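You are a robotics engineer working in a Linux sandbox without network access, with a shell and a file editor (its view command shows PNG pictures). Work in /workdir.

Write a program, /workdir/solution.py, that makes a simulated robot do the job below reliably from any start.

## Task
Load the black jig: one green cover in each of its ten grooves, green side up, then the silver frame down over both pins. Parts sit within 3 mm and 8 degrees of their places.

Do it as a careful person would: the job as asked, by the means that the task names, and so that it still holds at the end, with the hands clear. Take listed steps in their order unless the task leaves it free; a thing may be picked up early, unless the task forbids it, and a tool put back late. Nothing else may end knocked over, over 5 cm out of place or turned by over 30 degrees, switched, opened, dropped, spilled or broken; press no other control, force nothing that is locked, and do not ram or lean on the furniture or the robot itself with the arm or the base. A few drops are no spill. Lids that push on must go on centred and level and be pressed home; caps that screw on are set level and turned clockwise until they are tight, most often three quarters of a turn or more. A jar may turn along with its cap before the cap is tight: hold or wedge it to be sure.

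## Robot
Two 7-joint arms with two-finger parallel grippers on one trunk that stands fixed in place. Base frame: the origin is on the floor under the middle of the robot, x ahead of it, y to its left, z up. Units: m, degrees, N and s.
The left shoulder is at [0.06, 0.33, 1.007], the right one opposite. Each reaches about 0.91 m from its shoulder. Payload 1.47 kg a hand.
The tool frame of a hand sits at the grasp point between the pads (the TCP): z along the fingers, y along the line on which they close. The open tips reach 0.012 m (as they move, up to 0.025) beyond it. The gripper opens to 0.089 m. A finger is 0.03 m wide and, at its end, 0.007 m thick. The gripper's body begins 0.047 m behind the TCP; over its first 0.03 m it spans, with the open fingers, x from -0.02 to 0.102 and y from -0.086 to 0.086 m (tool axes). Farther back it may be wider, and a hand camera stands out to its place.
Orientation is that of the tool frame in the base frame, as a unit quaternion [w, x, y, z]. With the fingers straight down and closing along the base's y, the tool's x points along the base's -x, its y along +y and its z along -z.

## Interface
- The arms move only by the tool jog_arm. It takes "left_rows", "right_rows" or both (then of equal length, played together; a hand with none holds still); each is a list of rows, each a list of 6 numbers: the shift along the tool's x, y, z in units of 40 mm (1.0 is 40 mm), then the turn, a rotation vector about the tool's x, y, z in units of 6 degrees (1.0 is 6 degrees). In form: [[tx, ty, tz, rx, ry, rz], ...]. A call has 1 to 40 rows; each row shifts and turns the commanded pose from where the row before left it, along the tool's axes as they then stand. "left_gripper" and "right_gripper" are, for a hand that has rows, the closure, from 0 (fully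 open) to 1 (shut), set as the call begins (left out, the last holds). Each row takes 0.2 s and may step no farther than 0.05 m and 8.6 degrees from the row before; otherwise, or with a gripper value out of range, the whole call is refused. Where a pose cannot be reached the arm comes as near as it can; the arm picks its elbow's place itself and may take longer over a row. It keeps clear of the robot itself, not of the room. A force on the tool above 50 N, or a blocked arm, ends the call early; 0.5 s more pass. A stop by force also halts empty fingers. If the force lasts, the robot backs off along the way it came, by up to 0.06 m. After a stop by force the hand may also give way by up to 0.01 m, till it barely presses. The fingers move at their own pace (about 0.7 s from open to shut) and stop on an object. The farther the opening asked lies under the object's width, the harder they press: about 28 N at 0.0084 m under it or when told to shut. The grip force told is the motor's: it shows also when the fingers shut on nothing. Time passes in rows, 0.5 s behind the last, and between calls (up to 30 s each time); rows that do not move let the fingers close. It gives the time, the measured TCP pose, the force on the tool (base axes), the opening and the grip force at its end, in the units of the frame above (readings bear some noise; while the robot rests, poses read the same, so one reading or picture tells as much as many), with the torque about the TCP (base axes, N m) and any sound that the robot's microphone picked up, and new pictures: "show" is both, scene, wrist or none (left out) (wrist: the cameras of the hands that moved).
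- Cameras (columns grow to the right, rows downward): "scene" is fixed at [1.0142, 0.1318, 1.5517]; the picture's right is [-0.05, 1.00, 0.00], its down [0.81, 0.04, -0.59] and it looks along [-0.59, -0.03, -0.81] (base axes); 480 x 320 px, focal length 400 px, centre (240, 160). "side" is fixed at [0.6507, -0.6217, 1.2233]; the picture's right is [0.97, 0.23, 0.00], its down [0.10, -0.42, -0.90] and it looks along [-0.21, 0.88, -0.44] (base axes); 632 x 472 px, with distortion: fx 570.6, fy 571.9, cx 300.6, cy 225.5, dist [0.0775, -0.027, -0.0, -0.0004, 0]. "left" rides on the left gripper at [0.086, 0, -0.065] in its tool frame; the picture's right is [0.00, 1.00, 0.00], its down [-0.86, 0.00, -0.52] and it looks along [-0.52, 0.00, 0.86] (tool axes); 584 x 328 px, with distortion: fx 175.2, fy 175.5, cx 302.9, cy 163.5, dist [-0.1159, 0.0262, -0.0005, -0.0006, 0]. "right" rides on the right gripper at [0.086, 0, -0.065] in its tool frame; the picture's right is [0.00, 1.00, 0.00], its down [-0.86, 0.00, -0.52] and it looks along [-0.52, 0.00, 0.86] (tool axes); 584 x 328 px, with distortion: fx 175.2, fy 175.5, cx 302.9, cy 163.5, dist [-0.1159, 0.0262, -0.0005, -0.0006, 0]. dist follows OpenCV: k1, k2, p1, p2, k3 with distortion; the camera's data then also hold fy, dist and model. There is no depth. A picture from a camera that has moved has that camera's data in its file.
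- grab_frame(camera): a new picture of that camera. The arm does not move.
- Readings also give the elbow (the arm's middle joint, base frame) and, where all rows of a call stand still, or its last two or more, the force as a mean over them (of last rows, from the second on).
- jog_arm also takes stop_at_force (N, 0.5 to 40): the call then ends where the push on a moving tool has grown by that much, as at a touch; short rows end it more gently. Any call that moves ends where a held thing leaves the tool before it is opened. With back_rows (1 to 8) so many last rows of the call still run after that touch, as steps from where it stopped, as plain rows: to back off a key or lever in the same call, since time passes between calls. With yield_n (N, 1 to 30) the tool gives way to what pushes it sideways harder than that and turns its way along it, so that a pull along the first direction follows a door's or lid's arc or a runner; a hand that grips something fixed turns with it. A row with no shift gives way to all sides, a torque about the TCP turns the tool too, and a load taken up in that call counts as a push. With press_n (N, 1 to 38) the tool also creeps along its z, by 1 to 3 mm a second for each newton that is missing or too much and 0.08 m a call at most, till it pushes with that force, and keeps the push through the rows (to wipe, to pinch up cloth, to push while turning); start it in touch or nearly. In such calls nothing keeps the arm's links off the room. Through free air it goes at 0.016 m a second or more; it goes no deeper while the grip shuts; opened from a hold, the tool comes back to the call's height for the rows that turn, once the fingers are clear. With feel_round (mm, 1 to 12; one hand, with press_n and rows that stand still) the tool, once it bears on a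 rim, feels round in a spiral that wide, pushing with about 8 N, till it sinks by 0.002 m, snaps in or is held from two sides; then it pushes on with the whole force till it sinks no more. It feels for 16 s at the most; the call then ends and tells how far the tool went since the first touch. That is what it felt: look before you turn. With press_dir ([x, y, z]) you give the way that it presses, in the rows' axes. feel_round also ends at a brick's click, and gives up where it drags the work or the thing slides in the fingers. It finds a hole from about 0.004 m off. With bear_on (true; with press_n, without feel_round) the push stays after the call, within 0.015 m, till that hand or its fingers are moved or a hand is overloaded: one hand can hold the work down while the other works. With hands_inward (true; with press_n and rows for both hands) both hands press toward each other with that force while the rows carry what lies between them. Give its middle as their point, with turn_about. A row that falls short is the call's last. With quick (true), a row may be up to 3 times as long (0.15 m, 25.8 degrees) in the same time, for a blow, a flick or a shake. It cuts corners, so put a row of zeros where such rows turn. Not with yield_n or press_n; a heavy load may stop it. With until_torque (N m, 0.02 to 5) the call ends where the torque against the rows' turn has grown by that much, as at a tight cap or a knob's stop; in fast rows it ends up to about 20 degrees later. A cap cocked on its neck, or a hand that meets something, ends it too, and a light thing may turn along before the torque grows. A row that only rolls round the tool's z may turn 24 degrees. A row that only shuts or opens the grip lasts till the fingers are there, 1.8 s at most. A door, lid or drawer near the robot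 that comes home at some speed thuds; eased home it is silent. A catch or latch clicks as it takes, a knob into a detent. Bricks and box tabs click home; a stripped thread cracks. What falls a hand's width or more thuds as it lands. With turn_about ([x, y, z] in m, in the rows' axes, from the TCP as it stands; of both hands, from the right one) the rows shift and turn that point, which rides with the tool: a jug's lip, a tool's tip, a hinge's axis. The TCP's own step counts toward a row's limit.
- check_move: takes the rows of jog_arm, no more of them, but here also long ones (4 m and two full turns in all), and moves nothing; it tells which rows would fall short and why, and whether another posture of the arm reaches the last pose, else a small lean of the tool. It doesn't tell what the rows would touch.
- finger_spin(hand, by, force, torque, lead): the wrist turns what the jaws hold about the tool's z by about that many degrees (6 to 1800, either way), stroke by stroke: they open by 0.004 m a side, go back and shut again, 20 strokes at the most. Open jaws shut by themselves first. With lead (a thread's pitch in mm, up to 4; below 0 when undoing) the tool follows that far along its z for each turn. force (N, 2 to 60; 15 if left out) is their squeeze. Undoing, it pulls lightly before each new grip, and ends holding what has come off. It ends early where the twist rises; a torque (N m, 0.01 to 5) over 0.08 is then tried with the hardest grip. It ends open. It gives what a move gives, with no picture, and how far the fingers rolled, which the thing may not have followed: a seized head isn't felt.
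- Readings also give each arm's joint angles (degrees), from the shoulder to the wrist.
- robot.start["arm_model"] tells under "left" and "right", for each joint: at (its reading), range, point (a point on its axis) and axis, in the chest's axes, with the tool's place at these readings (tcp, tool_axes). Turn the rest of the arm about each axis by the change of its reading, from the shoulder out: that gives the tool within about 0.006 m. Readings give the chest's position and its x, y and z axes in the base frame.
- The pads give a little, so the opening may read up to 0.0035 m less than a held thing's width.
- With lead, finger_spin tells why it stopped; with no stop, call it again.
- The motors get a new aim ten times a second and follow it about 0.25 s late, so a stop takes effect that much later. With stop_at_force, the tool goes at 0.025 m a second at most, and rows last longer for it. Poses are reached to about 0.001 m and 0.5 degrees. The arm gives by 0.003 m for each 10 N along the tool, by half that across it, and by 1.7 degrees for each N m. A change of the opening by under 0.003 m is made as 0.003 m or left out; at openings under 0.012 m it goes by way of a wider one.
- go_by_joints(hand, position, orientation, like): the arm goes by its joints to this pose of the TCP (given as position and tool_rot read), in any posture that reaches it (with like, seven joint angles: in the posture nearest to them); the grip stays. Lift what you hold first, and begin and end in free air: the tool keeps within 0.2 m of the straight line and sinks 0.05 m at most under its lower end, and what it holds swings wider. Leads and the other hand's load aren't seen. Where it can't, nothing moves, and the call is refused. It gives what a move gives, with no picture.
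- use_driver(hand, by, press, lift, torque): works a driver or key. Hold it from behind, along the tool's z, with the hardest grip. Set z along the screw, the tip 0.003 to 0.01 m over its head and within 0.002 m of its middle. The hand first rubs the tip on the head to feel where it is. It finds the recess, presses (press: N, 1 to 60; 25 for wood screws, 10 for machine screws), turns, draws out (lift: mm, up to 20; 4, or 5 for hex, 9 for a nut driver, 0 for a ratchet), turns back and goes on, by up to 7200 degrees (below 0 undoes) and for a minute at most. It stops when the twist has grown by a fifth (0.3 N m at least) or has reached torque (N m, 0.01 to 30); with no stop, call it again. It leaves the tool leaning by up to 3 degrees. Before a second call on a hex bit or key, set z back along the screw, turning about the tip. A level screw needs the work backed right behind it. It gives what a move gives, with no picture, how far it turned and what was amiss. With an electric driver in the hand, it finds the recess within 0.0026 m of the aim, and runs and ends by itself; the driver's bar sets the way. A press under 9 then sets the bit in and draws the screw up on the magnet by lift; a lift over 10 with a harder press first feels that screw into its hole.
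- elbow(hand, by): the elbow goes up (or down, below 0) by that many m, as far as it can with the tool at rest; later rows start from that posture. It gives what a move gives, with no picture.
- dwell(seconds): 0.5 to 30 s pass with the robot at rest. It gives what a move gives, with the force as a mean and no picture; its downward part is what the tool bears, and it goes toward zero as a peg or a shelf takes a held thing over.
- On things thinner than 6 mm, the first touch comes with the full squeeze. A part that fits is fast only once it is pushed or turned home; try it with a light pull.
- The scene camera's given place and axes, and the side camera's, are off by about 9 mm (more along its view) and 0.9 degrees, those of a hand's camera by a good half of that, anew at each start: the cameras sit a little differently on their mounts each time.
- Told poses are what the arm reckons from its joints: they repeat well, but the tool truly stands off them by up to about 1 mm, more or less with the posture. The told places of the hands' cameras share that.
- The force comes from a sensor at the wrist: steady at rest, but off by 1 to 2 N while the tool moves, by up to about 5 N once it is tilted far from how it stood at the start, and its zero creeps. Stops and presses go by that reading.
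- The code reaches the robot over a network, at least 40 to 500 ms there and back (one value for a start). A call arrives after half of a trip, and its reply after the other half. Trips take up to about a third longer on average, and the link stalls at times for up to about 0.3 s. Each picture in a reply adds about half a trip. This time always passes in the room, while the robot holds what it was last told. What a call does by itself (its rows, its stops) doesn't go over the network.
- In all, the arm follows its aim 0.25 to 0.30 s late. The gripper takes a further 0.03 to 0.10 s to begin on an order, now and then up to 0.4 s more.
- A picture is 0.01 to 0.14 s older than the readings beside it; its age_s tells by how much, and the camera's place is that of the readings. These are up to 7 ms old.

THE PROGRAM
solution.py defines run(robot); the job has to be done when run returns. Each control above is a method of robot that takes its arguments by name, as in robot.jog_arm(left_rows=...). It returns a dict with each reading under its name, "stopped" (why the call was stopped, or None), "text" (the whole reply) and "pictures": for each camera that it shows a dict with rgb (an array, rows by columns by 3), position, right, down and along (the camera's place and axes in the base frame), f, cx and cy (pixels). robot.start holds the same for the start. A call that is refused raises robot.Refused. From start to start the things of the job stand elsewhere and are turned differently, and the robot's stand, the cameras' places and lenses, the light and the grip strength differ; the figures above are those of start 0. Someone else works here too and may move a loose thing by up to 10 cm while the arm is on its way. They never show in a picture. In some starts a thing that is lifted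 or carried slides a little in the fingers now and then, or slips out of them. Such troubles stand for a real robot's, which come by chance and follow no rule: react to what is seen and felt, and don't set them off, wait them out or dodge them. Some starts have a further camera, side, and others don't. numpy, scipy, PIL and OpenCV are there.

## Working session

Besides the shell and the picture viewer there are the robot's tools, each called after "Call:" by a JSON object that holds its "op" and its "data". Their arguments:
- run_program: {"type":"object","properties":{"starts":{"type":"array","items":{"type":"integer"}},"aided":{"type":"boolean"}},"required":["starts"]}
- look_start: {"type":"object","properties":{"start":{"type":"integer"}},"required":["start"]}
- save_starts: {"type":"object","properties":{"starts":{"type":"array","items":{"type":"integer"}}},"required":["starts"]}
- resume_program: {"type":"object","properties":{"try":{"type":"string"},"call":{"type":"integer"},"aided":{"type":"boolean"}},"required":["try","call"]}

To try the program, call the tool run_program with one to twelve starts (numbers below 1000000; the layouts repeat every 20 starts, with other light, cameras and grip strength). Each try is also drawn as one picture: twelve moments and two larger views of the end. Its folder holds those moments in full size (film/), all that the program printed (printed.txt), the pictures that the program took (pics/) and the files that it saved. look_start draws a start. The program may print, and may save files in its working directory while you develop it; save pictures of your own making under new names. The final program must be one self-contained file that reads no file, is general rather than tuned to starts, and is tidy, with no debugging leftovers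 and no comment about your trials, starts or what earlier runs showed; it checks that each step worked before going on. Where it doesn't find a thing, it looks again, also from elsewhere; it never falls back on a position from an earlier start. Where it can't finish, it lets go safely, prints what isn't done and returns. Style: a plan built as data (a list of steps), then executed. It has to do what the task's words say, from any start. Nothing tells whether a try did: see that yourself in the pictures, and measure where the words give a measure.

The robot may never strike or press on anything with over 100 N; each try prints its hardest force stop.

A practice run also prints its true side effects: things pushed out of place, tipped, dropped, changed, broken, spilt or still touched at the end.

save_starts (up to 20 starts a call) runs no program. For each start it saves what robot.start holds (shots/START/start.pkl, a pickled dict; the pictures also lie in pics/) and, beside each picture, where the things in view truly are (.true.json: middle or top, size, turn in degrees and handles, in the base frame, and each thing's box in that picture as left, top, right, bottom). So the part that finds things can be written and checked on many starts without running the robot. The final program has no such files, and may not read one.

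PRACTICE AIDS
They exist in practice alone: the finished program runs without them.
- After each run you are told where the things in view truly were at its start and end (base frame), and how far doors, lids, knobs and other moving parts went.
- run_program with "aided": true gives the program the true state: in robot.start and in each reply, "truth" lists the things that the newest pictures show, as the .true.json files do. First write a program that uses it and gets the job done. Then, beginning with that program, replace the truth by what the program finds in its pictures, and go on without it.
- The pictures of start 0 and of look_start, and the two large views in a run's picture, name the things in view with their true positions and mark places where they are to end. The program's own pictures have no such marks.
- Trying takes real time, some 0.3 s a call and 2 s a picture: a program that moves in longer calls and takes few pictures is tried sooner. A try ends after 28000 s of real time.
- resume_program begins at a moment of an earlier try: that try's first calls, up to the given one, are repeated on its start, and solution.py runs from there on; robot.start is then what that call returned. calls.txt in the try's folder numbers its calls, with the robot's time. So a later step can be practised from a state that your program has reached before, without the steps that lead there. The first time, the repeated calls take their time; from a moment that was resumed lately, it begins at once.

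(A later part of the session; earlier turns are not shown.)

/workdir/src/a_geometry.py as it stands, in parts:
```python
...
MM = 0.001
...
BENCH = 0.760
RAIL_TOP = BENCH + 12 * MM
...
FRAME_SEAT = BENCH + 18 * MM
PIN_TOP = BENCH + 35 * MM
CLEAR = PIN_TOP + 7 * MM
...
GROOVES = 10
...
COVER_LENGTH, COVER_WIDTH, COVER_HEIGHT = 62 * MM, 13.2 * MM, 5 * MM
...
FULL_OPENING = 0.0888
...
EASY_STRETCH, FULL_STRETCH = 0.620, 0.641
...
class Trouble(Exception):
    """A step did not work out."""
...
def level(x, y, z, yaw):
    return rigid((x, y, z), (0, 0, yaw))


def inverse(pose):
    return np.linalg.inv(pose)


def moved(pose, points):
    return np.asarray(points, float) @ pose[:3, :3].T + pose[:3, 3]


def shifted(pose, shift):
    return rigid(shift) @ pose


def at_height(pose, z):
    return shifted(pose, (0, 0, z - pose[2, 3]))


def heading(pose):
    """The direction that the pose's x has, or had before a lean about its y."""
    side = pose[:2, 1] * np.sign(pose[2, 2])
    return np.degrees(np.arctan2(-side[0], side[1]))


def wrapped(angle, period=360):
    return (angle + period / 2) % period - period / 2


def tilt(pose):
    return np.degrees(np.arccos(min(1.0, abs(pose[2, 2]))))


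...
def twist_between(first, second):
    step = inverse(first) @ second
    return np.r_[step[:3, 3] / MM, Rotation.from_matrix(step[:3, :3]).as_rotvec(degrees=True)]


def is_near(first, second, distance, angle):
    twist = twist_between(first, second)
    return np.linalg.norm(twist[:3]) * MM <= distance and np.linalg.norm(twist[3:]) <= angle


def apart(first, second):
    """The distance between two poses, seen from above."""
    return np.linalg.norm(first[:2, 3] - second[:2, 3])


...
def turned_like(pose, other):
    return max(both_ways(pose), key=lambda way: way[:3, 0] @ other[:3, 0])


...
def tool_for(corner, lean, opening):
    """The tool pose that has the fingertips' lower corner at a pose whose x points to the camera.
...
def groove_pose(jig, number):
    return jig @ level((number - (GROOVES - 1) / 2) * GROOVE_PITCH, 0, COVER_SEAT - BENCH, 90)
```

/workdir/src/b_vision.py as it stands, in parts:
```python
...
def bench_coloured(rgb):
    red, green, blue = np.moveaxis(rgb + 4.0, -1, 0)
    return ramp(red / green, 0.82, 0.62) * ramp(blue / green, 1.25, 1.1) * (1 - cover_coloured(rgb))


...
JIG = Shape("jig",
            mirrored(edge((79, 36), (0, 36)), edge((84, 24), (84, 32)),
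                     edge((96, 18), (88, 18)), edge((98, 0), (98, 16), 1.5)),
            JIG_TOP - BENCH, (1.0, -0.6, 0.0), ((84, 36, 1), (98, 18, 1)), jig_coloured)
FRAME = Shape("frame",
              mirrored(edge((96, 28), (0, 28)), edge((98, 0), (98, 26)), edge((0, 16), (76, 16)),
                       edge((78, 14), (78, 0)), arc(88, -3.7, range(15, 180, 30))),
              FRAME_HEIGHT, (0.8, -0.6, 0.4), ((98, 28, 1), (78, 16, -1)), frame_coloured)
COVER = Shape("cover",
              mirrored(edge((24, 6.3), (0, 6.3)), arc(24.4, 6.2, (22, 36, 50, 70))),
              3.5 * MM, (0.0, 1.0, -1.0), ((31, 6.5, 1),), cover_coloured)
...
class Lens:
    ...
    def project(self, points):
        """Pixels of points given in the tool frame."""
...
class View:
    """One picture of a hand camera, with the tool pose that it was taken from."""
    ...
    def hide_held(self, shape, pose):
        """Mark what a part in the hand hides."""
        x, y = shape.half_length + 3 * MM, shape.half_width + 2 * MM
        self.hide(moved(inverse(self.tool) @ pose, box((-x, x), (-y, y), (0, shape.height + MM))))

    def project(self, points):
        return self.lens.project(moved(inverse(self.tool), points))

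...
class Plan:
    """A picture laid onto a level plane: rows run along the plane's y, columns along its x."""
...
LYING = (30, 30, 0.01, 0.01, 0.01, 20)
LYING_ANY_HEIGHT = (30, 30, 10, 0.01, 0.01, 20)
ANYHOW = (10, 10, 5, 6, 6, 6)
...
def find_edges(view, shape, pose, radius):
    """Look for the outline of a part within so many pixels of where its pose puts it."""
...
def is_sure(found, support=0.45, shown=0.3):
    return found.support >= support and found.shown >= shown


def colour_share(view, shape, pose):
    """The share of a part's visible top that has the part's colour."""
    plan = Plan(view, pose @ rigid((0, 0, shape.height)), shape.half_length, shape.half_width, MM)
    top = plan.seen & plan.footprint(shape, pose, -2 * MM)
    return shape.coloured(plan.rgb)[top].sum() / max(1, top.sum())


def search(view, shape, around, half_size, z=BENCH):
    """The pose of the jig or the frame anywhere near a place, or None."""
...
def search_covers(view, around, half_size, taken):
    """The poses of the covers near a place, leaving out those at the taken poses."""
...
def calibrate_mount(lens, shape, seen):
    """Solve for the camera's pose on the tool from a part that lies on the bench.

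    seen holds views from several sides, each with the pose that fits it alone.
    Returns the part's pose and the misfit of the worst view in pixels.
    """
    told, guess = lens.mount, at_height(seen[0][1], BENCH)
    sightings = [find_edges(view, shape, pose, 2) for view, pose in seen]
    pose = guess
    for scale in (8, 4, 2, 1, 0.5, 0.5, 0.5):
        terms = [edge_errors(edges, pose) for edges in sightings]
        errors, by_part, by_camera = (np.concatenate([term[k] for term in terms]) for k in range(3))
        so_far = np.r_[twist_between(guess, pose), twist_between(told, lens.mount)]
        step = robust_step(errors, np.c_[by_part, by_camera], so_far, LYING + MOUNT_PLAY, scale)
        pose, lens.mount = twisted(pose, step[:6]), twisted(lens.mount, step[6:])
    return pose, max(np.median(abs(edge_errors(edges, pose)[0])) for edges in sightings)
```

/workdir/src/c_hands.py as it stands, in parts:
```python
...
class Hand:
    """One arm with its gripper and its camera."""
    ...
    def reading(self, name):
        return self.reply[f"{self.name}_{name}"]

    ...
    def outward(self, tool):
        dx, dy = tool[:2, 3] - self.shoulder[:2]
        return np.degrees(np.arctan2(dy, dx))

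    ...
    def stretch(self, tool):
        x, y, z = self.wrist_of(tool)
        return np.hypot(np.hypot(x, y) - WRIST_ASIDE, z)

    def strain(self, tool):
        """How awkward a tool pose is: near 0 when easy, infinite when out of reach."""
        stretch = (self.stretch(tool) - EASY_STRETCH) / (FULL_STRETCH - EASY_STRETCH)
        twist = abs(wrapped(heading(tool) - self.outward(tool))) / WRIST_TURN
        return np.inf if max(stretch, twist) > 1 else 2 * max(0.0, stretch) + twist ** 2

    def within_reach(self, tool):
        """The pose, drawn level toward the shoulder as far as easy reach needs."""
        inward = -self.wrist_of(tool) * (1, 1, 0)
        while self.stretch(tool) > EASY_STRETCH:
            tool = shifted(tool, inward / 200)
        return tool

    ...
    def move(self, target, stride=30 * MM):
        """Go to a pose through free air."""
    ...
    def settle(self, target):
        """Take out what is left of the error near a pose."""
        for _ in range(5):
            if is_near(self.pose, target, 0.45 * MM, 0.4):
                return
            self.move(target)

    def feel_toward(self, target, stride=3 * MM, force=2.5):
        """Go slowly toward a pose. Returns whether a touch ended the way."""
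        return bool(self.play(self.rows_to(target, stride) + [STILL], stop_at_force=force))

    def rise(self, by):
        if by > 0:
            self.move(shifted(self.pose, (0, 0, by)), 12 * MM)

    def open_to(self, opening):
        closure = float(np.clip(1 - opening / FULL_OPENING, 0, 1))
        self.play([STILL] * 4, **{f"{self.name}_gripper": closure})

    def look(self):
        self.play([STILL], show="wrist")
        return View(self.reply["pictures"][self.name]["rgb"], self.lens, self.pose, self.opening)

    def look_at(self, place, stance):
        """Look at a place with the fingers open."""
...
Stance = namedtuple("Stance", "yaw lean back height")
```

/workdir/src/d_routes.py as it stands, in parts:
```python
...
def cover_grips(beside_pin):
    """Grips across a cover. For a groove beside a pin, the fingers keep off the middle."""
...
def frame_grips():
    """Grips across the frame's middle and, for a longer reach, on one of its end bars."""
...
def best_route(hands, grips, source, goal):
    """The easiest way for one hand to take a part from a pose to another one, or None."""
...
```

```bash
cd /workdir; cat > src/e_job.py <<'EOF'

# ---------------------------------------------------------------- the job

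LEFT, RIGHT = 0, 1
EMPTY, SEATED, ASTRAY = "empty", "seated", "astray"
WORK_AREA = level(0.64, 0.05, BENCH, 0), (0.30, 0.52)
PARKING = [tool_for(level(0.35, y, 1.0, 0), 0, FULL_OPENING) for y in (0.5, -0.5)]
LOOKOUTS = [(LEFT, 0.60, 0.14), (RIGHT, 0.60, -0.10), (LEFT, 0.52, 0.28), (LEFT, 0.66, 0.02),
            (RIGHT, 0.50, -0.02), (RIGHT, 0.66, -0.24), (LEFT, 0.68, 0.34)]
OVERVIEW = Stance(0, 24, 0.07, 0.13)
CLOSE_UP = Stance(0, 18, 0.065, 0.005)
ALL_ROUND = [Stance(0, 26, 0.08, 0.07), Stance(-35, 8, 0.06, 0.03), Stance(-65, 14, 0.01, 0.005),
             Stance(5, 20, 0.035, 0.005), Stance(65, 14, 0.01, 0.005), Stance(35, 8, 0.06, 0.03)]
COVER_DROP = 6.4 * MM
ASIDE = 70 * MM

# A part in a hand: its pose in the tool frame, and the route that it is on.
Load = namedtuple("Load", "shape pose route")


def hovering(part):
    return at_height(part, max(CLEAR, part[2, 3] + 15 * MM))


def groove_state(view, jig, number):
    groove = groove_pose(jig, number)
    if colour_share(view, COVER, groove) < 0.3:
        return EMPTY
    found = fit([view], COVER, groove, LYING, 5)
    along, across, _, _, _, turn = abs(twist_between(groove, found.pose))
    return SEATED if is_sure(found, 0.3) and along < 2.5 and across < 0.85 and turn < 2 else ASTRAY


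class Job:
    """The steps of the job, and what is known about the parts."""

    def __init__(self, robot):
        self.hands = [Hand(robot, "left"), Hand(robot, "right")]
        self.lookouts = list(LOOKOUTS)
        self.load = None
        self.forget()

    def forget(self):
        self.jig, self.grooves, self.covers, self.overviews = None, {}, [], []

    # -------- the hands' turns

    def park(self, hand):
        parking = PARKING[self.hands.index(hand)]
        if not is_near(hand.pose, parking, 10 * MM, 5):
            hand.rise(CLEAR + 20 * MM - hand.tip_height)
            hand.move(parking, 40 * MM)

    def park_both(self):
        for hand in self.hands:
            self.park(hand)

    def call(self, hand):
        """Give the bench to one hand."""
        self.park(self.hands[1 - self.hands.index(hand)])
        return hand

    def nearest_hand(self, place):
        return min(self.hands, key=lambda hand: np.linalg.norm(place[:3, 3] - hand.shoulder))

    # -------- getting to know the hands

    def calibrate(self, side):
        """Feel for the bench, then find how the camera sits on the hand."""
        hand = self.call(self.hands[side])
        hand.lens.mount = hand.told_mount
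        for x, y in [place for owner, *place in self.lookouts if owner == side]:
            view = hand.look_at(level(x, y, BENCH, 0), OVERVIEW)
            parts = [(shape, search(view, shape, *WORK_AREA)) for shape in (JIG, FRAME)]
            parts = [(shape, pose) for shape, pose in parts if pose is not None]
            if parts:
                break
        else:
            raise Trouble("neither the jig nor the frame was found")
        shape, pose = min(parts, key=lambda part: np.linalg.norm(part[1][:3, 3] - hand.shoulder))
        self.feel_bench(hand, view, pose)
        seen = []
        for stance in ALL_ROUND:
            view = hand.look_at(pose, stance._replace(yaw=stance.yaw + hand.outward(pose)))
            fitted = search(view, shape, pose, (0.14, 0.14))
            if fitted is not None:
                seen.append((view, fitted))
        if len(seen) < len(ALL_ROUND) - 2 or calibrate_mount(hand.lens, shape, seen) > 0.6:
            raise Trouble(f"the {hand.name} camera's pictures of the {shape.name} do not agree")

    def feel_bench(self, hand, view, part):
        plan = Plan(view, at_height(WORK_AREA[0], BENCH), *WORK_AREA[1], 3 * MM)
        bare = (bench_coloured(plan.rgb) > 0.8) & plan.seen
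        room = cv2.distanceTransform(bare.astype(np.uint8), cv2.DIST_L2, 3) * plan.cell
        spots = plan.points[(room > 28 * MM) & (plan.points[..., 0] < part[0, 3])]
        for x, y, _ in sorted(spots, key=lambda spot: np.linalg.norm(spot - part[:3, 3])):
            touch = tool_for(level(x, y, BENCH, 0), 12, COVER_WIDTH)
            if hand.stretch(touch) < EASY_STRETCH:
                break
        else:
            raise Trouble("no bare bench was found to feel")
        hand.open_to(COVER_WIDTH)
        hand.move(shifted(touch, (0, 0, CLEAR - BENCH)))
        touched = (hand.feel_toward(shifted(touch, (0, 0, 8 * MM)))
                   or hand.feel_toward(shifted(touch, (0, 0, -8 * MM)), MM))
        error = hand.tip_height - BENCH
        hand.rise(CLEAR - hand.tip_height)
        if not touched or abs(error) > 6 * MM:
            raise Trouble("the bench was not felt where it was seen")
        hand.height_error += error

    # -------- finding the parts

    def survey(self):
        """Pictures from high above the bench, each taken when it is first needed."""
        for number, (side, x, y) in enumerate(self.lookouts):
            if number == len(self.overviews):
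                self.overviews.append(self.call(self.hands[side]).look_at(level(x, y, BENCH, 0), OVERVIEW))
            yield self.overviews[number]

    def find(self, shape):
        for view in self.survey():
            pose = search(view, shape, *WORK_AREA)
            if pose is not None:
                return at_height(pose, BENCH)
        raise Trouble(f"the {shape.name} was not found")

    def follow_jig(self, view):
        """Bring the jig's pose up to date; it is loose and may have been moved."""
        found = fit([view], JIG, self.jig)
        if not is_sure(found):
            pose = search(view, JIG, self.jig, (0.22, 0.18))
            if pose is None:
                raise Trouble("the jig is not where it was")
            found = fit([view], JIG, turned_like(at_height(pose, BENCH), self.jig))
        self.jig = found.pose

    def look_at_jig(self):
        hand = self.call(self.nearest_hand(self.jig))
        yaw = hand.outward(self.jig) + wrapped(heading(self.jig) + 90 - hand.outward(self.jig), 180)
        return hand.look_at(self.jig, CLOSE_UP._replace(yaw=yaw))

    def inspect_grooves(self):
        if self.jig is None:
            self.jig = self.find(JIG)
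        view = self.look_at_jig()
        self.follow_jig(view)
        self.grooves = {number: groove_state(view, self.jig, number) for number in range(GROOVES)}

    def grooves_that_are(self, *states):
        return [number for number, state in self.grooves.items() if state in states]

    def find_covers(self):
        taken = [groove_pose(self.jig, number) for number in self.grooves_that_are(SEATED)]
        for view in self.survey():
            for pose in search_covers(view, *WORK_AREA, taken):
                if all(apart(pose, known) > 20 * MM for known in self.covers):
                    self.covers.append(pose)
            if len(self.covers) + len(taken) >= GROOVES:
                break
        if not self.covers:
            raise Trouble("no loose cover was found")

    def sight(self, view, shape, near):
        """Where a part lies that the hand hovers over."""
        if shape is FRAME:
            pose = search(view, FRAME, near, (0.22, 0.18))
            if pose is not None:
                return turned_like(fit([view], FRAME, at_height(pose, BENCH)).pose, near)
        else:
            taken = [groove_pose(self.jig, number) for number in self.grooves_that_are(SEATED)]
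            poses = search_covers(view, near, (0.06, 0.03), taken)
            if poses:
                pose = fit([view], COVER, min(poses, key=lambda pose: apart(pose, near)), LYING_ANY_HEIGHT).pose
                z = min((RAIL_TOP, BENCH), key=lambda z: abs(z - pose[2, 3]))
                return turned_like(fit([view], COVER, at_height(pose, z)).pose, near)
        raise Trouble(f"the {shape.name} is not where it was")

    # -------- taking and carrying

    def pick(self, shape, grips, source, goal):
        route = best_route(self.hands, grips, source, goal)
        if route is None:
            raise Trouble(f"no hand can take the {shape.name} to the jig")
        hand, grip, part = self.call(route.hand), route.grip, route.start
        hand.open_to(grip.approach)
        hand.move(hovering(part) @ grip.tool)
        part = self.sight(hand.look(), shape, part)
        if not is_near(at_height(part, route.start[2, 3]), route.start, 8 * MM, 8):
            return self.pick(shape, grips, part, goal)
        hand.move(hovering(part) @ grip.tool)
        if hand.feel_toward(part @ grip.tool) and (hand.pose @ inverse(grip.tool))[2, 3] > part[2, 3] + 1.5 * MM:
            raise Trouble(f"the fingers met something on their way to the {shape.name}")
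        hand.settle(part @ grip.tool)
        hand.open_to(grip.width - 4.3 * MM if shape is COVER else 0)
        self.load = Load(shape, inverse(grip.tool), route._replace(start=part))
        self.overviews = []
        self.check_grip()
        hand.rise(hovering(part)[2, 3] - part[2, 3])
        self.check_grip()
        return hand

    def is_holding(self):
        route = self.load.route
        return abs(route.hand.opening - route.grip.width) < 2 * MM

    def check_grip(self):
        if not self.is_holding():
            raise Trouble(f"the {self.load.shape.name} is not in the fingers")

    def sight_load(self):
        """Measure how the part sits in the hand, and where the jig is."""
        shape, pose, route = self.load
        view = route.hand.look()
        self.check_grip()
        found = fit([view], shape, view.tool @ pose, LYING if shape is COVER else ANYHOW, 7)
        if not is_sure(found, 0.3):
            raise Trouble(f"the {shape.name} has shifted in the fingers")
        self.load = Load(shape, inverse(view.tool) @ found.pose, route)
        view.hide_held(shape, found.pose)
        return view

    def tool_to_put(self, part):
        return turned_like(part, self.load.route.end) @ inverse(self.load.pose)

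    def bring_to_jig(self, goal_of):
        """Carry the load to the jig's side, look from there, and go on to above its place."""
        hand = self.load.route.hand
        for _ in range(3):
            before, above = self.jig, self.tool_to_put(hovering(goal_of(self.jig)))
            beside = [hand.within_reach(shifted(above, side * self.jig[:3, 1])) for side in (ASIDE, -ASIDE)]
            hand.move(min(beside, key=lambda tool: apart(tool @ hand.lens.mount, self.jig)
                          + 0.2 * hand.stretch(tool)))
            self.follow_jig(self.sight_load())
            if is_near(before, self.jig, 15 * MM, 10):
                break
        above = self.tool_to_put(hovering(goal_of(self.jig)))
        if not np.isfinite(hand.strain(above)):
            raise Trouble(f"the jig is out of the {hand.name} hand's reach")
        hand.move(above)

    def let_go(self):
        route, self.load = self.load.route, None
        route.hand.open_to(route.grip.release)
        route.hand.rise(max(CLEAR + 2 * MM - route.hand.tip_height, 10 * MM))

    def recover(self):
        """Put back what a hand holds, lift the hands off the parts and forget where these were."""
        if self.load is not None:
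            hand, start = self.load.route.hand, self.load.route.start
            if self.is_holding():
                hand.rise(CLEAR - hand.tip_height)
                hand.move(hovering(start) @ inverse(self.load.pose))
                hand.feel_toward(start @ inverse(self.load.pose), 2 * MM)
            self.let_go()
        for hand in self.hands:
            hand.rise(CLEAR - hand.tip_height)
        self.forget()
        self.lookouts.append(self.lookouts.pop(0))

    # -------- the covers

    def load_covers(self, count):
        """See to it that so many covers are seated."""
        if not self.grooves:
            self.inspect_grooves()
        while self.grooves_that_are(ASTRAY) or len(self.grooves_that_are(SEATED)) < count:
            if self.grooves_that_are(ASTRAY):
                raise Trouble("a cover is astray")
            self.load_next_groove()

    def load_next_groove(self):
        """Work from the left hand's side to the right hand's, on the jig and among the covers."""
        def rightness(pose):
            return -np.linalg.norm(pose[:3, 3] - self.hands[RIGHT].shoulder)

        if not self.covers:
            self.find_covers()
        number = min(self.grooves_that_are(EMPTY), key=lambda k: rightness(groove_pose(self.jig, k)))
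        self.covers.sort(key=lambda pose: -pose[1, 3])

        def release_pose(jig):
            return shifted(groove_pose(jig, number), (0, 0, COVER_DROP))

        grips = cover_grips(beside_pin=number in (0, GROOVES - 1))
        hand = self.pick(COVER, grips, self.covers.pop(0), release_pose(self.jig))
        self.bring_to_jig(release_pose)
        if hand.feel_toward(self.tool_to_put(release_pose(self.jig))):
            raise Trouble("the hand met something above the groove")
        before = self.jig
        self.follow_jig(self.sight_load())
        if not is_near(before, self.jig, 3 * MM, 2):
            raise Trouble("the jig has been moved")
        hand.settle(self.tool_to_put(release_pose(self.jig)))
        self.check_grip()
        self.let_go()
        view = hand.look()
        self.follow_jig(view)
        self.grooves[number] = groove_state(view, self.jig, number)
        if self.grooves[number] == EMPTY:
            raise Trouble("the cover is not in its groove")

    def check_covers(self):
        self.inspect_grooves()
        self.load_covers(GROOVES)

    # -------- the frame

    def seat_frame(self):
        def seat(jig):
            return at_height(jig, FRAME_SEAT)

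        if self.jig is None:
            self.check_covers()
        hand = self.pick(FRAME, frame_grips(), self.find(FRAME), seat(self.jig))
        self.bring_to_jig(seat)
        self.sight_load()
        hand.settle(self.tool_to_put(at_height(self.jig, PIN_TOP + 3 * MM)))
        hand.feel_toward(self.tool_to_put(at_height(self.jig, FRAME_SEAT - MM)), MM, 4)
        if (hand.pose @ self.load.pose)[2, 3] > FRAME_SEAT + 3 * MM:
            raise Trouble("the frame did not go down over the pins")
        self.check_grip()
        self.let_go()
        self.check_frame()

    def check_frame(self):
        view = self.look_at_jig()
        seat = at_height(self.jig, FRAME_SEAT)
        found = fit([view], FRAME, seat, ANYHOW)
        if not (is_sure(found) and is_near(seat, found.pose, 2.5 * MM, 2)):
            raise Trouble("the frame is not seated")


Step = namedtuple("Step", "what action arguments")
TRIES = 5

PLAN = [
    Step("turn the hands to the bench", Job.park_both, ()),
    Step("calibrate the right hand", Job.calibrate, (RIGHT,)),
    Step("calibrate the left hand", Job.calibrate, (LEFT,)),
    *[Step(f"seat cover {count}", Job.load_covers, (count,)) for count in range(1, GROOVES + 1)],
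    Step("check all ten covers", Job.check_covers, ()),
    Step("put the frame over the pins", Job.seat_frame, ()),
    Step("take the hands clear", Job.park_both, ()),
]


def carry_out(job, step, robot):
    """Try a step a few times. Returns whether it worked."""
    for _ in range(TRIES):
        try:
            step.action(job, *step.arguments)
            return True
        except (Trouble, robot.Refused) as trouble:
            print(f"{step.what}: {trouble}")
        try:
            job.recover()
        except (Trouble, robot.Refused) as trouble:
            print(f"making room for another try: {trouble}")
    return False


def run(robot):
    job = Job(robot)
    for number, step in enumerate(PLAN):
        if not carry_out(job, step, robot):
            carry_out(job, PLAN[-1], robot)
            print("Not done: " + "; ".join(step.what for step in PLAN[number:-1]))
            return
    print("Done: ten covers are seated and the frame is down over both pins.")
EOF
python - <<'EOF'
b=open('/workdir/src/b_vision.py').read()
b=b.replace("Returns the part's pose and the misfit of the worst view in pixels.","Returns the misfit of the worst view in pixels.").replace("return pose, max(np.median","return max(np.median")
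open('/workdir/src/b_vision.py','w').write(b)
EOF
cat > src/z_debug.py <<'EOF'


# ================= practice logging (not part of the final program)
import pickle, sys, time as _time, traceback
_LOG, _VIEWS, _OUT = [], [], open("debug.txt", "w")
_STATE = {"truth": [], "t": 0, "calls": 0}
def _say(*a):
    print(f"[{_STATE['t']:.0f}s c{_STATE['calls']}]", *a, file=_OUT, flush=True)
def _r(x, n=1):
    return np.round(np.asarray(x, float), n).tolist()
_NAMES = {"jig": "black grooved jig", "frame": "hold-down frame", "cover": "green cover"}
def _true(shape, pose, truth=None):
    ts = [t for t in (truth if truth is not None else _STATE["truth"]) if t["name"] == _NAMES[shape.name]]
    if not ts: return ""
    t = min(ts, key=lambda t: np.linalg.norm(np.array(t["centre"][:2]) - pose[:2, 3]))
    return f"err {_r((pose[:3,3]-[*t['centre'][:2], t['foot_top_z'][0]])*1e3)} {wrapped(heading(pose)-t['yaw'],180):.1f} tilt {t['tilt']}"
_play = Hand.play
def _play2(self, rows, **o):
    s = _play(self, rows, **o)
    _STATE["t"] = self.reply["time_s"]; _STATE["calls"] += 1 + (len(rows) - 1) // 40
    if self.reply.get("truth"): _STATE["truth"] = self.reply["truth"]
    if s: _say("STOP", self.name, _r(self.pose[:3, 3], 4), "tip", round(self.tip_height, 4), self.reading("ft_force"), self.opening, s[:150])
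    return s
Hand.play = _play2
_look = Hand.look
def _look2(self):
    v = _look(self); v.number = len(_VIEWS)
    _VIEWS.append(dict(hand=self.name, rgb=np.asarray(self.reply["pictures"][self.name]["rgb"], np.uint8), tool=v.tool, opening=v.opening,
                       mount=self.lens.mount, truth=self.reply.get("truth"), by=sys._getframe(1).f_code.co_name, call=_STATE["calls"], q=self.reading("joint angles")))
    _say("look", v.number, self.name, _VIEWS[-1]["by"], _r(v.tool[:3, 3], 3), f"yaw {heading(v.tool):.0f} lean {tilt(v.tool):.0f} w {self.opening} F {self.reading('grasp_force')}", self.reading("joint angles"))
    return v
Hand.look = _look2
_fit = fit
def fit(views, shape, guess, freedom=LYING, radius=6):
    f = _fit(views, shape, guess, freedom, radius)
    by = sys._getframe(1).f_code.co_name
    if by not in ("<listcomp>", "search_covers"):
        _say("   fit", by, shape.name, "v", views[0].number, _r(f.pose[:3, 3], 4), f"{heading(f.pose):.1f} tilt {tilt(f.pose):.1f} moved", _r(twist_between(guess, f.pose), 2), f"s{f.support:.2f} v{f.shown:.2f}", _true(shape, f.pose))
    return f
_cal = calibrate_mount
def calibrate_mount(lens, shape, seen):
    told = lens.mount; m = _cal(lens, shape, seen)
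    _say("CAL", shape.name, len(seen), _r((lens.mount - told)[:3, 3] * 1e3, 2), _r(twist_between(told, lens.mount)[3:], 2), "misfit", round(m, 2))
    return m
_gs = groove_state
def groove_state(view, jig, number):
    s = _gs(view, jig, number)
    if s != EMPTY: _say("   groove", number, s)
    return s
_recover = Job.recover
def _recover2(self):
    _say("RECOVER"); return _recover(self)
Job.recover = _recover2
_init = Trouble.__init__
def _init2(self, *a):
    _say("TROUBLE", *a); Exception.__init__(self, *a)
Trouble.__init__ = _init2
_run = run
def run(robot):
    try:
        _run(robot)
    except Exception:
        print(traceback.format_exc()[-900:])
    finally:
        pickle.dump(dict(views=_VIEWS, start=robot.start), open("views.pkl", "wb"))
EOF
cat > build.sh <<'EOF'
#!/bin/bash
cd /workdir
cat src/a_geometry.py src/b_vision.py src/c_hands.py src/d_routes.py src/e_job.py > clean.py
if [ "$1" = clean ]; then cp clean.py solution.py; else cat clean.py src/z_debug.py > solution.py; fi
python -m py_compile solution.py && wc -l solution.py
EOF
chmod +x build.sh; ./build.sh
```

```text
1084 solution.py
```

Call:
{"op": "run_program", "data": {"starts": [2], "aided": true}}

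```text
start 2: the program ran to its end; ended at 187 s after 77 calls; force stops 0; side effects: none; picture: runs/007_start2/film.png
truly, at the start (base frame, m): black grooved jig middle [0.65, 0.08, 0.777], turned -90.0 degrees; green cover middle [0.51, 0.171, 0.774], turned 5.0 degrees; green cover middle [0.512, 0.131, 0.774], turned 7.0 degrees; green cover middle [0.515, 0.091, 0.774], turned 7.0 degrees; green cover middle [0.52, 0.05, 0.774], turned 5.0 degrees; green cover middle [0.523, 0.01, 0.774], turned 3.0 degrees; green cover middle [0.527, -0.03, 0.774], turned 5.0 degrees; green cover middle [0.53, -0.07, 0.774], turned 8.0 degrees; green cover middle [0.533, -0.109, 0.774], turned 5.0 degrees; green cover middle [0.537, -0.149, 0.774], turned 3.0 degrees; green cover middle [0.541, -0.189, 0.774], turned 3.0 degrees; hold-down frame middle [0.674, -0.18, 0.764], turned -60.0 degrees; ribbed cover rest middle [0.525, -0.01, 0.766], turned -85.0 degrees; press lever middle [0.859, -0.17, 1.078], turned to -0.0 degrees (shut 0.0, open 80.0)
truly, at the end (base frame, m): black grooved jig middle [0.65, 0.08, 0.777], turned -90.0 degrees; green cover middle [0.51, 0.171, 0.774], turned 5.0 degrees; green cover middle [0.512, 0.131, 0.774], turned 7.0 degrees; green cover middle [0.515, 0.091, 0.774], turned 7.0 degrees; green cover middle [0.52, 0.05, 0.774], turned 5.0 degrees; green cover middle [0.523, 0.01, 0.774], turned 3.0 degrees; green cover middle [0.527, -0.03, 0.774], turned 5.0 degrees; green cover middle [0.53, -0.07, 0.774], turned 8.0 degrees; green cover middle [0.533, -0.109, 0.774], turned 5.0 degrees; green cover middle [0.537, -0.149, 0.774], turned 3.0 degrees; green cover middle [0.541, -0.189, 0.774], turned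 3.0 degrees; hold-down frame middle [0.657, -0.127, 0.764], turned -60.0 degrees
truly, parts that move: press lever turns from 0 (shut) to 80 (open) degrees: -0 at the start, -0 to -0 on the way, -0 at the end; roller wheel turns from 0 (shut) to 360 (open) degrees: 0.4 at the start, 0.4 to 0.4 on the way, 0.4 at the end; press ram slides from 0 (shut) to 28 (open) mm: 0 at the start, 0 to 0 on the way, 0 at the end; clear key slides from 0 (shut) to 2 (open) mm: -0 at the start, -0 to -0 on the way, -0 at the end
calibrate the left hand: the left camera's pictures of the frame do not agree
calibrate the left hand: the bench was not felt where it was seen
calibrate the left hand: the bench was not felt where it was seen
calibrate the left hand: the bench was not felt where it was seen
calibrate the left hand: the bench was not felt where it was seen
Not done: calibrate the left hand; seat cover 1; seat cover 2; seat cover 3; seat cover 4; seat cover 5; seat cover 6; seat cover 7; seat cover 8; seat cover 9; seat cover 10; check all ten covers; put the frame over the pins
```

```bash
cd /workdir; cut -c1-230 runs/007_start2/debug.txt
```

```text
[17s c4] look 0 right look_at [0.536, -0.098, 0.95] yaw 0 lean 24 w 0.0888 F 0.1 [34.6, 0.0, -6.1, 127.5, -19.9, 32.7, 43.0]
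[17s c4]    fit search jig v 0 [0.6507, 0.0761, 0.7591] 90.5 tilt 0.0 moved [4.07, -0.69, -0.92, -0.0, 0.0, 0.46] s0.66 v1.00 err [0.7, -3.9, -0.9] 0.5 tilt 0
[17s c4]    fit search frame v 0 [0.6773, -0.183, 0.7578] 120.0 tilt 0.0 moved [-1.53, -0.57, -2.18, -0.0, -0.0, 0.01] s0.78 v1.00 err [3.3, -3.0, -2.2] 0.0 tilt 0
[30s c8] STOP right [0.6349, -0.2062, 0.7878] tip 0.7598 [0.0, -0.3, 0.2] 0.0136 stopped in row 11 (right hand): the force on the tool changed by as much as was asked; the commanded pose now lies on the row's line, as far along as
[37s c12] look 1 right look_at [0.608, -0.2, 0.89] yaw 13 lean 26 w 0.0883 F 0.1 [18.1, 10.2, -4.6, 128.8, 1.4, 15.1, -0.8]
[37s c12]    fit search frame v 1 [0.6594, -0.1302, 0.757] 120.4 tilt 0.0 moved [4.68, -0.98, -3.03, 0.0, 0.0, 0.43] s0.86 v1.00 err [2.4, -3.2, -3.0] 0.4 tilt 0
[41s c14] look 2 right look_at [0.633, -0.166, 0.847] yaw -21 lean 8 w 0.0883 F 0.1 [27.4, 27.7, -11.3, 102.8, 0.2, 43.5, 39.0]
[41s c14]    fit search frame v 2 [0.6562, -0.1312, 0.7559] 120.3 tilt 0.0 moved [-0.57, 0.36, -4.06, 0.0, -0.0, 0.3] s0.82 v0.50 err [-0.8, -4.2, -4.1] 0.3 tilt 0
[44s c16] look 3 right look_at [0.678, -0.184, 0.823] yaw -51 lean 14 w 0.0883 F 0.1 [32.9, 39.2, -20.1, 90.6, -0.3, 47.0, 69.2]
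[44s c16]    fit search frame v 3 [0.6542, -0.131, 0.7563] 120.3 tilt 0.0 moved [0.63, -0.07, -3.65, -0.0, 0.0, 0.29] s0.71 v1.00 err [-2.8, -4.0, -3.7] 0.3 tilt 0
[49s c18] look 4 right look_at [0.653, -0.191, 0.823] yaw 18 lean 20 w 0.0883 F 0.2 [7.7, 26.5, 5.3, 114.6, -1.7, 18.9, -4.5]
[49s c18]    fit search frame v 4 [0.6594, -0.1304, 0.7565] 120.3 tilt 0.0 moved [-1.48, 1.09, -3.53, -0.0, -0.0, 0.29] s0.86 v0.97 err [2.4, -3.4, -3.5] 0.3 tilt 0
[54s c20] look 5 right look_at [0.678, -0.181, 0.823] yaw 79 lean 14 w 0.0883 F 0.0 [-10.9, 40.6, 26.1, 90.3, -4.8, 47.6, -66.6]
[54s c20]    fit search frame v 5 [0.6608, -0.1264, 0.7565] 120.3 tilt 0.0 moved [-2.73, -0.1, -3.49, -0.0, -0.0, 0.29] s0.84 v1.00 err [3.8, 0.6, -3.5] 0.3 tilt 0
[57s c22] look 6 right look_at [0.646, -0.218, 0.846] yaw 49 lean 8 w 0.0883 F 0.0 [-6.1, 28.3, 17.5, 103.0, -4.3, 43.2, -36.9]
[57s c22]    fit search frame v 6 [0.6593, -0.1286, 0.7563] 120.5 tilt 0.0 moved [0.11, 0.35, -3.72, 0.0, -0.0, -2.5] s0.80 v1.00 err [2.3, -1.6, -3.7] 0.5 tilt 0
[57s c22] CAL frame 6 [-0.24, -3.97, -4.02] [-0.06, 0.01, 0.57] misfit 0.35
[65s c25] look 7 left look_at [0.539, 0.14, 0.95] yaw -0 lean 24 w 0.0888 F 0.1 [12.8, -3.0, 11.1, 131.3, -17.6, 30.8, 37.4]
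[65s c25]    fit search jig v 7 [0.6519, 0.0832, 0.7552] 90.4 tilt 0.0 moved [-4.83, -1.93, -4.78, -0.0, -0.0, 0.42] s0.43 v1.00 err [1.9, 3.2, -4.8] 0.4 tilt 0
[65s c25]    fit search jig v 7 [0.3936, 0.0963, 0.7557] 40.6 tilt 0.0 moved [2.34, -6.29, -4.3, -0.0, -0.0, 4.59] s0.04 v1.00 err [-256.4, 16.3, -4.3] -49.4 tilt 0
[65s c25]    fit search jig v 7 [0.6518, 0.0402, 0.7572] 90.6 tilt 0.0 moved [-1.85, -1.79, -2.83, -0.0, -0.0, 0.62] s0.41 v1.00 err [1.8, -39.8, -2.8] 0.6 tilt 0
[65s c25]    fit search jig v 7 [0.4292, 0.08, 0.7597] 90.6 tilt 0.0 moved [-0.0, -5.16, -0.27, 0.0, -0.0, 0.62] s0.00 v0.50 err [-220.8, -0.0, -0.3] 0.6 tilt 0
[65s c25]    fit search frame v 7 [0.66, -0.1234, 0.753] 120.1 tilt 0.0 moved [-7.44, 2.0, -7.02, 0.0, -0.0, 0.07] s0.84 v1.00 err [3.0, 3.6, -7.0] 0.1 tilt 0
[78s c29] STOP left [0.6167, -0.1462, 0.7911] tip 0.7631 [0.0, 0.1, 0.4] 0.0127 stopped in row 8 (left hand): the force on the tool changed by as much as was asked; the commanded pose now lies on the row's line, as far along as th
[86s c33] look 8 left look_at [0.603, -0.08, 0.89] yaw -37 lean 26 w 0.0888 F 0.0 [14.8, 32.1, 25.3, 98.7, -26.0, 27.6, 16.9]
[86s c33]    fit search frame v 8 [0.6607, -0.1257, 0.7497] 120.2 tilt 0.0 moved [3.66, 0.49, -10.32, 0.0, -0.0, 0.13] s0.88 v1.00 err [3.7, 1.3, -10.3] 0.2 tilt 0
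[90s c35] look 9 left look_at [0.644, -0.079, 0.846] yaw -72 lean 8 w 0.0888 F 0.0 [16.3, 57.1, 32.8, 58.5, -24.3, 64.5, -28.0]
[90s c35]    fit search frame v 9 [0.6592, -0.1255, 0.7491] 120.1 tilt 0.0 moved [8.61, 1.68, -10.95, 0.0, -0.0, 0.06] s0.89 v0.82 err [2.2, 1.5, -10.9] 0.1 tilt 0
[94s c37] look 10 left look_at [0.63, -0.105, 0.822] yaw -102 lean 14 w 0.0888 F 0.1 [13.8, 62.9, 40.2, 56.5, -24.8, 63.7, -58.7]
[94s c37]    fit search frame v 10 [0.6591, -0.128, 0.7495] -59.9 tilt 0.0 moved [-6.78, 4.64, -10.55, 0.0, 0.0, 3.08] s0.94 v1.00 err [2.1, -1.0, -10.5] 0.1 tilt 0
[98s c39] look 11 left look_at [0.639, -0.11, 0.825] yaw -32 lean 20 w 0.0888 F 0.0 [23.4, 48.3, 19.6, 78.5, -25.5, 37.0, 19.8]
[98s c39]    fit search frame v 11 [0.66, -0.1254, 0.7497] 120.2 tilt 0.0 moved [6.37, 0.65, -10.29, -0.0, -0.0, -2.89] s0.88 v0.99 err [3.0, 1.6, -10.3] 0.2 tilt 0
[103s c41] look 12 left look_at [0.633, -0.099, 0.822] yaw 28 lean 14 w 0.0888 F 0.1 [39.2, 55.9, 2.5, 58.1, -17.2, 61.6, 76.2]
[103s c41]    fit search frame v 12 [0.6568, -0.1239, 0.7497] 120.2 tilt 0.0 moved [-8.65, 3.44, -10.28, 0.0, 0.0, -2.88] s0.85 v0.97 err [-0.2, 3.1, -10.3] 0.2 tilt 0
[106s c43] look 13 left look_at [0.614, -0.121, 0.847] yaw -2 lean 8 w 0.0888 F 0.1 [34.4, 53.9, 11.7, 57.8, -16.2, 63.8, 45.3]
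[106s c43]    fit search frame v 13 [0.6571, -0.1237, 0.7494] 120.2 tilt 0.0 moved [5.32, 2.33, -10.61, -0.0, -0.0, -2.89] s0.90 v1.00 err [0.1, 3.3, -10.6] 0.2 tilt 0
[106s c43] CAL frame 6 [0.83, 2.28, -10.67] [0.26, 0.07, 0.03] misfit 57.15
[106s c43] TROUBLE the left camera's pictures of the frame do not agree
[106s c43] RECOVER
[112s c45] look 14 left look_at [0.458, 0.28, 0.949] yaw -0 lean 24 w 0.0888 F 0.0 [9.7, -27.3, -1.7, 154.4, -8.1, 29.3, 14.3]
[112s c45]    fit search jig v 14 [0.6525, 0.0839, 0.7521] 90.2 tilt 0.0 moved [-4.14, -6.46, -7.92, -0.0, -0.0, 0.17] s0.80 v1.00 err [2.5, 3.9, -7.9] 0.2 tilt 0
[112s c45]    fit search frame v 14 [0.6601, -0.1223, 0.7511] 120.1 tilt 0.0 moved [-10.96, 1.58, -8.93, -0.0, -0.0, 0.05] s0.85 v0.50 err [3.1, 4.7, -8.9] 0.1 tilt 0
[123s c49] STOP left [0.5987, 0.0854, 0.7954] tip 0.7674 [-0.4, 0.1, 0.3] 0.0136 stopped in row 4 (left hand): the force on the tool changed by as much as was asked; the commanded pose now lies on the row's line, as far along as t
[125s c50] TROUBLE the bench was not felt where it was seen
[125s c50] RECOVER
[130s c53] look 15 left look_at [0.46, 0.281, 0.95] yaw -0 lean 24 w 0.0888 F 0.0 [8.4, -26.8, -0.6, 153.5, -6.4, 30.2, 12.4]
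[130s c53]    fit search jig v 15 [0.6524, 0.0845, 0.7518] 90.4 tilt 0.0 moved [-3.48, -6.37, -8.18, -0.0, -0.0, 0.4] s0.80 v1.00 err [2.4, 4.5, -8.2] 0.4 tilt 0
[130s c53]    fit search frame v 15 [0.6606, -0.1226, 0.7498] 120.2 tilt 0.0 moved [-13.21, 2.26, -10.24, -0.0, -0.0, 0.15] s0.80 v0.50 err [3.6, 4.4, -10.2] 0.2 tilt 0
[142s c57] STOP left [0.5986, 0.085, 0.7957] tip 0.7677 [0.1, 0.1, 0.0] 0.0127 stopped in row 4 (left hand): the force on the tool changed by as much as was asked; the commanded pose now lies on the row's line, as far along as th
[143s c58] TROUBLE the bench was not felt where it was seen
[143s c58] RECOVER
[148s c61] look 16 left look_at [0.599, 0.019, 0.95] yaw -0 lean 24 w 0.0888 F 0.1 [24.8, 17.0, 9.1, 104.9, -24.2, 40.2, 49.0]
[148s c61]    fit search jig v 16 [0.6516, 0.0834, 0.7508] 90.3 tilt 0.0 moved [5.37, 0.41, -9.16, 0.0, 0.0, 0.26] s0.54 v1.00 err [1.6, 3.4, -9.2] 0.3 tilt 0
[148s c61]    fit search frame v 16 [0.66, -0.1233, 0.75] 120.2 tilt 0.0 moved [-7.32, 1.97, -10.04, 0.0, -0.0, 0.2] s0.82 v1.00 err [3.0, 3.7, -10.0] 0.2 tilt 0
[159s c65] STOP left [0.5954, 0.0819, 0.7949] tip 0.7669 [0.1, 0.0, 0.1] 0.0136 stopped in row 4 (left hand): the force on the tool changed by as much as was asked; the commanded pose now lies on the row's line, as far along as th
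[161s c66] TROUBLE the bench was not felt where it was seen
[161s c66] RECOVER
[167s c69] look 17 left look_at [0.618, 0.34, 0.95] yaw 0 lean 24 w 0.0883 F 0.0 [-5.6, 3.5, 4.5, 124.2, 0.5, 28.3, -1.4]
[167s c69]    fit search jig v 17 [0.6537, 0.0831, 0.7522] 90.5 tilt 0.0 moved [-8.89, 0.29, -7.8, 0.0, -0.0, 0.49] s0.77 v1.00 err [3.7, 3.1, -7.8] 0.5 tilt 0
[167s c69]    fit search frame v 17 [0.662, -0.1203, 0.7535] 120.1 tilt 0.0 moved [-6.17, 5.88, -6.53, -0.0, 0.0, 0.14] s0.80 v0.50 err [5.0, 6.7, -6.5] 0.1 tilt 0
[179s c73] STOP left [0.5989, 0.0828, 0.7955] tip 0.7675 [0.1, 0.1, 0.3] 0.0127 stopped in row 4 (left hand): the force on the tool changed by as much as was asked; the commanded pose now lies on the row's line, as far along as th
[180s c74] TROUBLE the bench was not felt where it was seen
[180s c74] RECOVER
```

```bash
cd /workdir; cat > dbg.py <<'EOF'
exec(open('clean.py').read())
import pickle,glob,sys
from PIL import Image
class Rb: pass
def load(run):
    run=glob.glob(f'runs/{run}*')[0] if not run.startswith('runs') else run
    D=pickle.load(open(run+'/views.pkl','rb')); rb=Rb(); rb.start=D['start']
    out=[]
    for d in D['views']:
        lens=Hand(rb,d['hand']).lens; lens.mount=d['mount']
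        v=View(d['rgb'],lens,d['tool'],d['opening']); v.d=d; out.append(v)
    return out
NAMES={"jig": "black grooved jig", "frame": "hold-down frame", "cover": "green cover"}
def true(v,shape):
    return [level(*t['centre'][:2],t['foot_top_z'][0],t['yaw']) for t in v.d['truth'] if t['name']==NAMES[shape.name]]
def draw(v,items,scale=5,margin=14,radius=3,size=None):
    im=cv2.resize(v.d['rgb'],None,fx=scale,fy=scale,interpolation=cv2.INTER_CUBIC); allp=[]
    for shape,pose in items:
        e=find_edges(v,shape,pose,radius); px=v.project(moved(pose,np.c_[shape.outline[:,:2],np.full(len(shape.outline),shape.height)])); allp.append(px)
        P=lambda p: tuple(np.round((p+0.5)*scale-0.5).astype(int).tolist())
        for p,s in zip(px,e.shown): cv2.circle(im,P(p),1,(255,0,0) if s else (0,0,255),-1)
        for p in e.pixels: cv2.circle(im,P(p),1,(255,255,0),-1)
    a=np.vstack(allp); lo=np.maximum(a.min(0)-margin,0).astype(int)*scale; hi=(a.max(0)+margin).astype(int)*scale
    return Image.fromarray(im[lo[1]:hi[1],lo[0]:hi[0]])
def sheet(ims,out='m.png',width=1700):
    x=y=h=0; pos=[]
    for i in ims:
        if x+i.size[0]>width and x: x=0;y+=h+4;h=0
        pos.append((x,y)); x+=i.size[0]+4; h=max(h,i.size[1])
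    W=Image.new('RGB',(min(width,max(p[0]+i.size[0] for p,i in zip(pos,ims))),y+h))
    for p,i in zip(pos,ims): W.paste(i,p)
    W.save(out)
def raw(v,s=1.45): return Image.fromarray(cv2.resize(v.d['rgb'],None,fx=s,fy=s,interpolation=cv2.INTER_CUBIC))
EOF
python -c "
from dbg import *
V=load('007')
sheet([raw(V[0]),raw(V[7])]+[draw(V[i],[(JIG,fit([V[i]],JIG,true(V[i],JIG)[0],LYING_ANY_HEIGHT).pose)]) for i in (0,7,16,14)])
"
```

```text
(no output)
```

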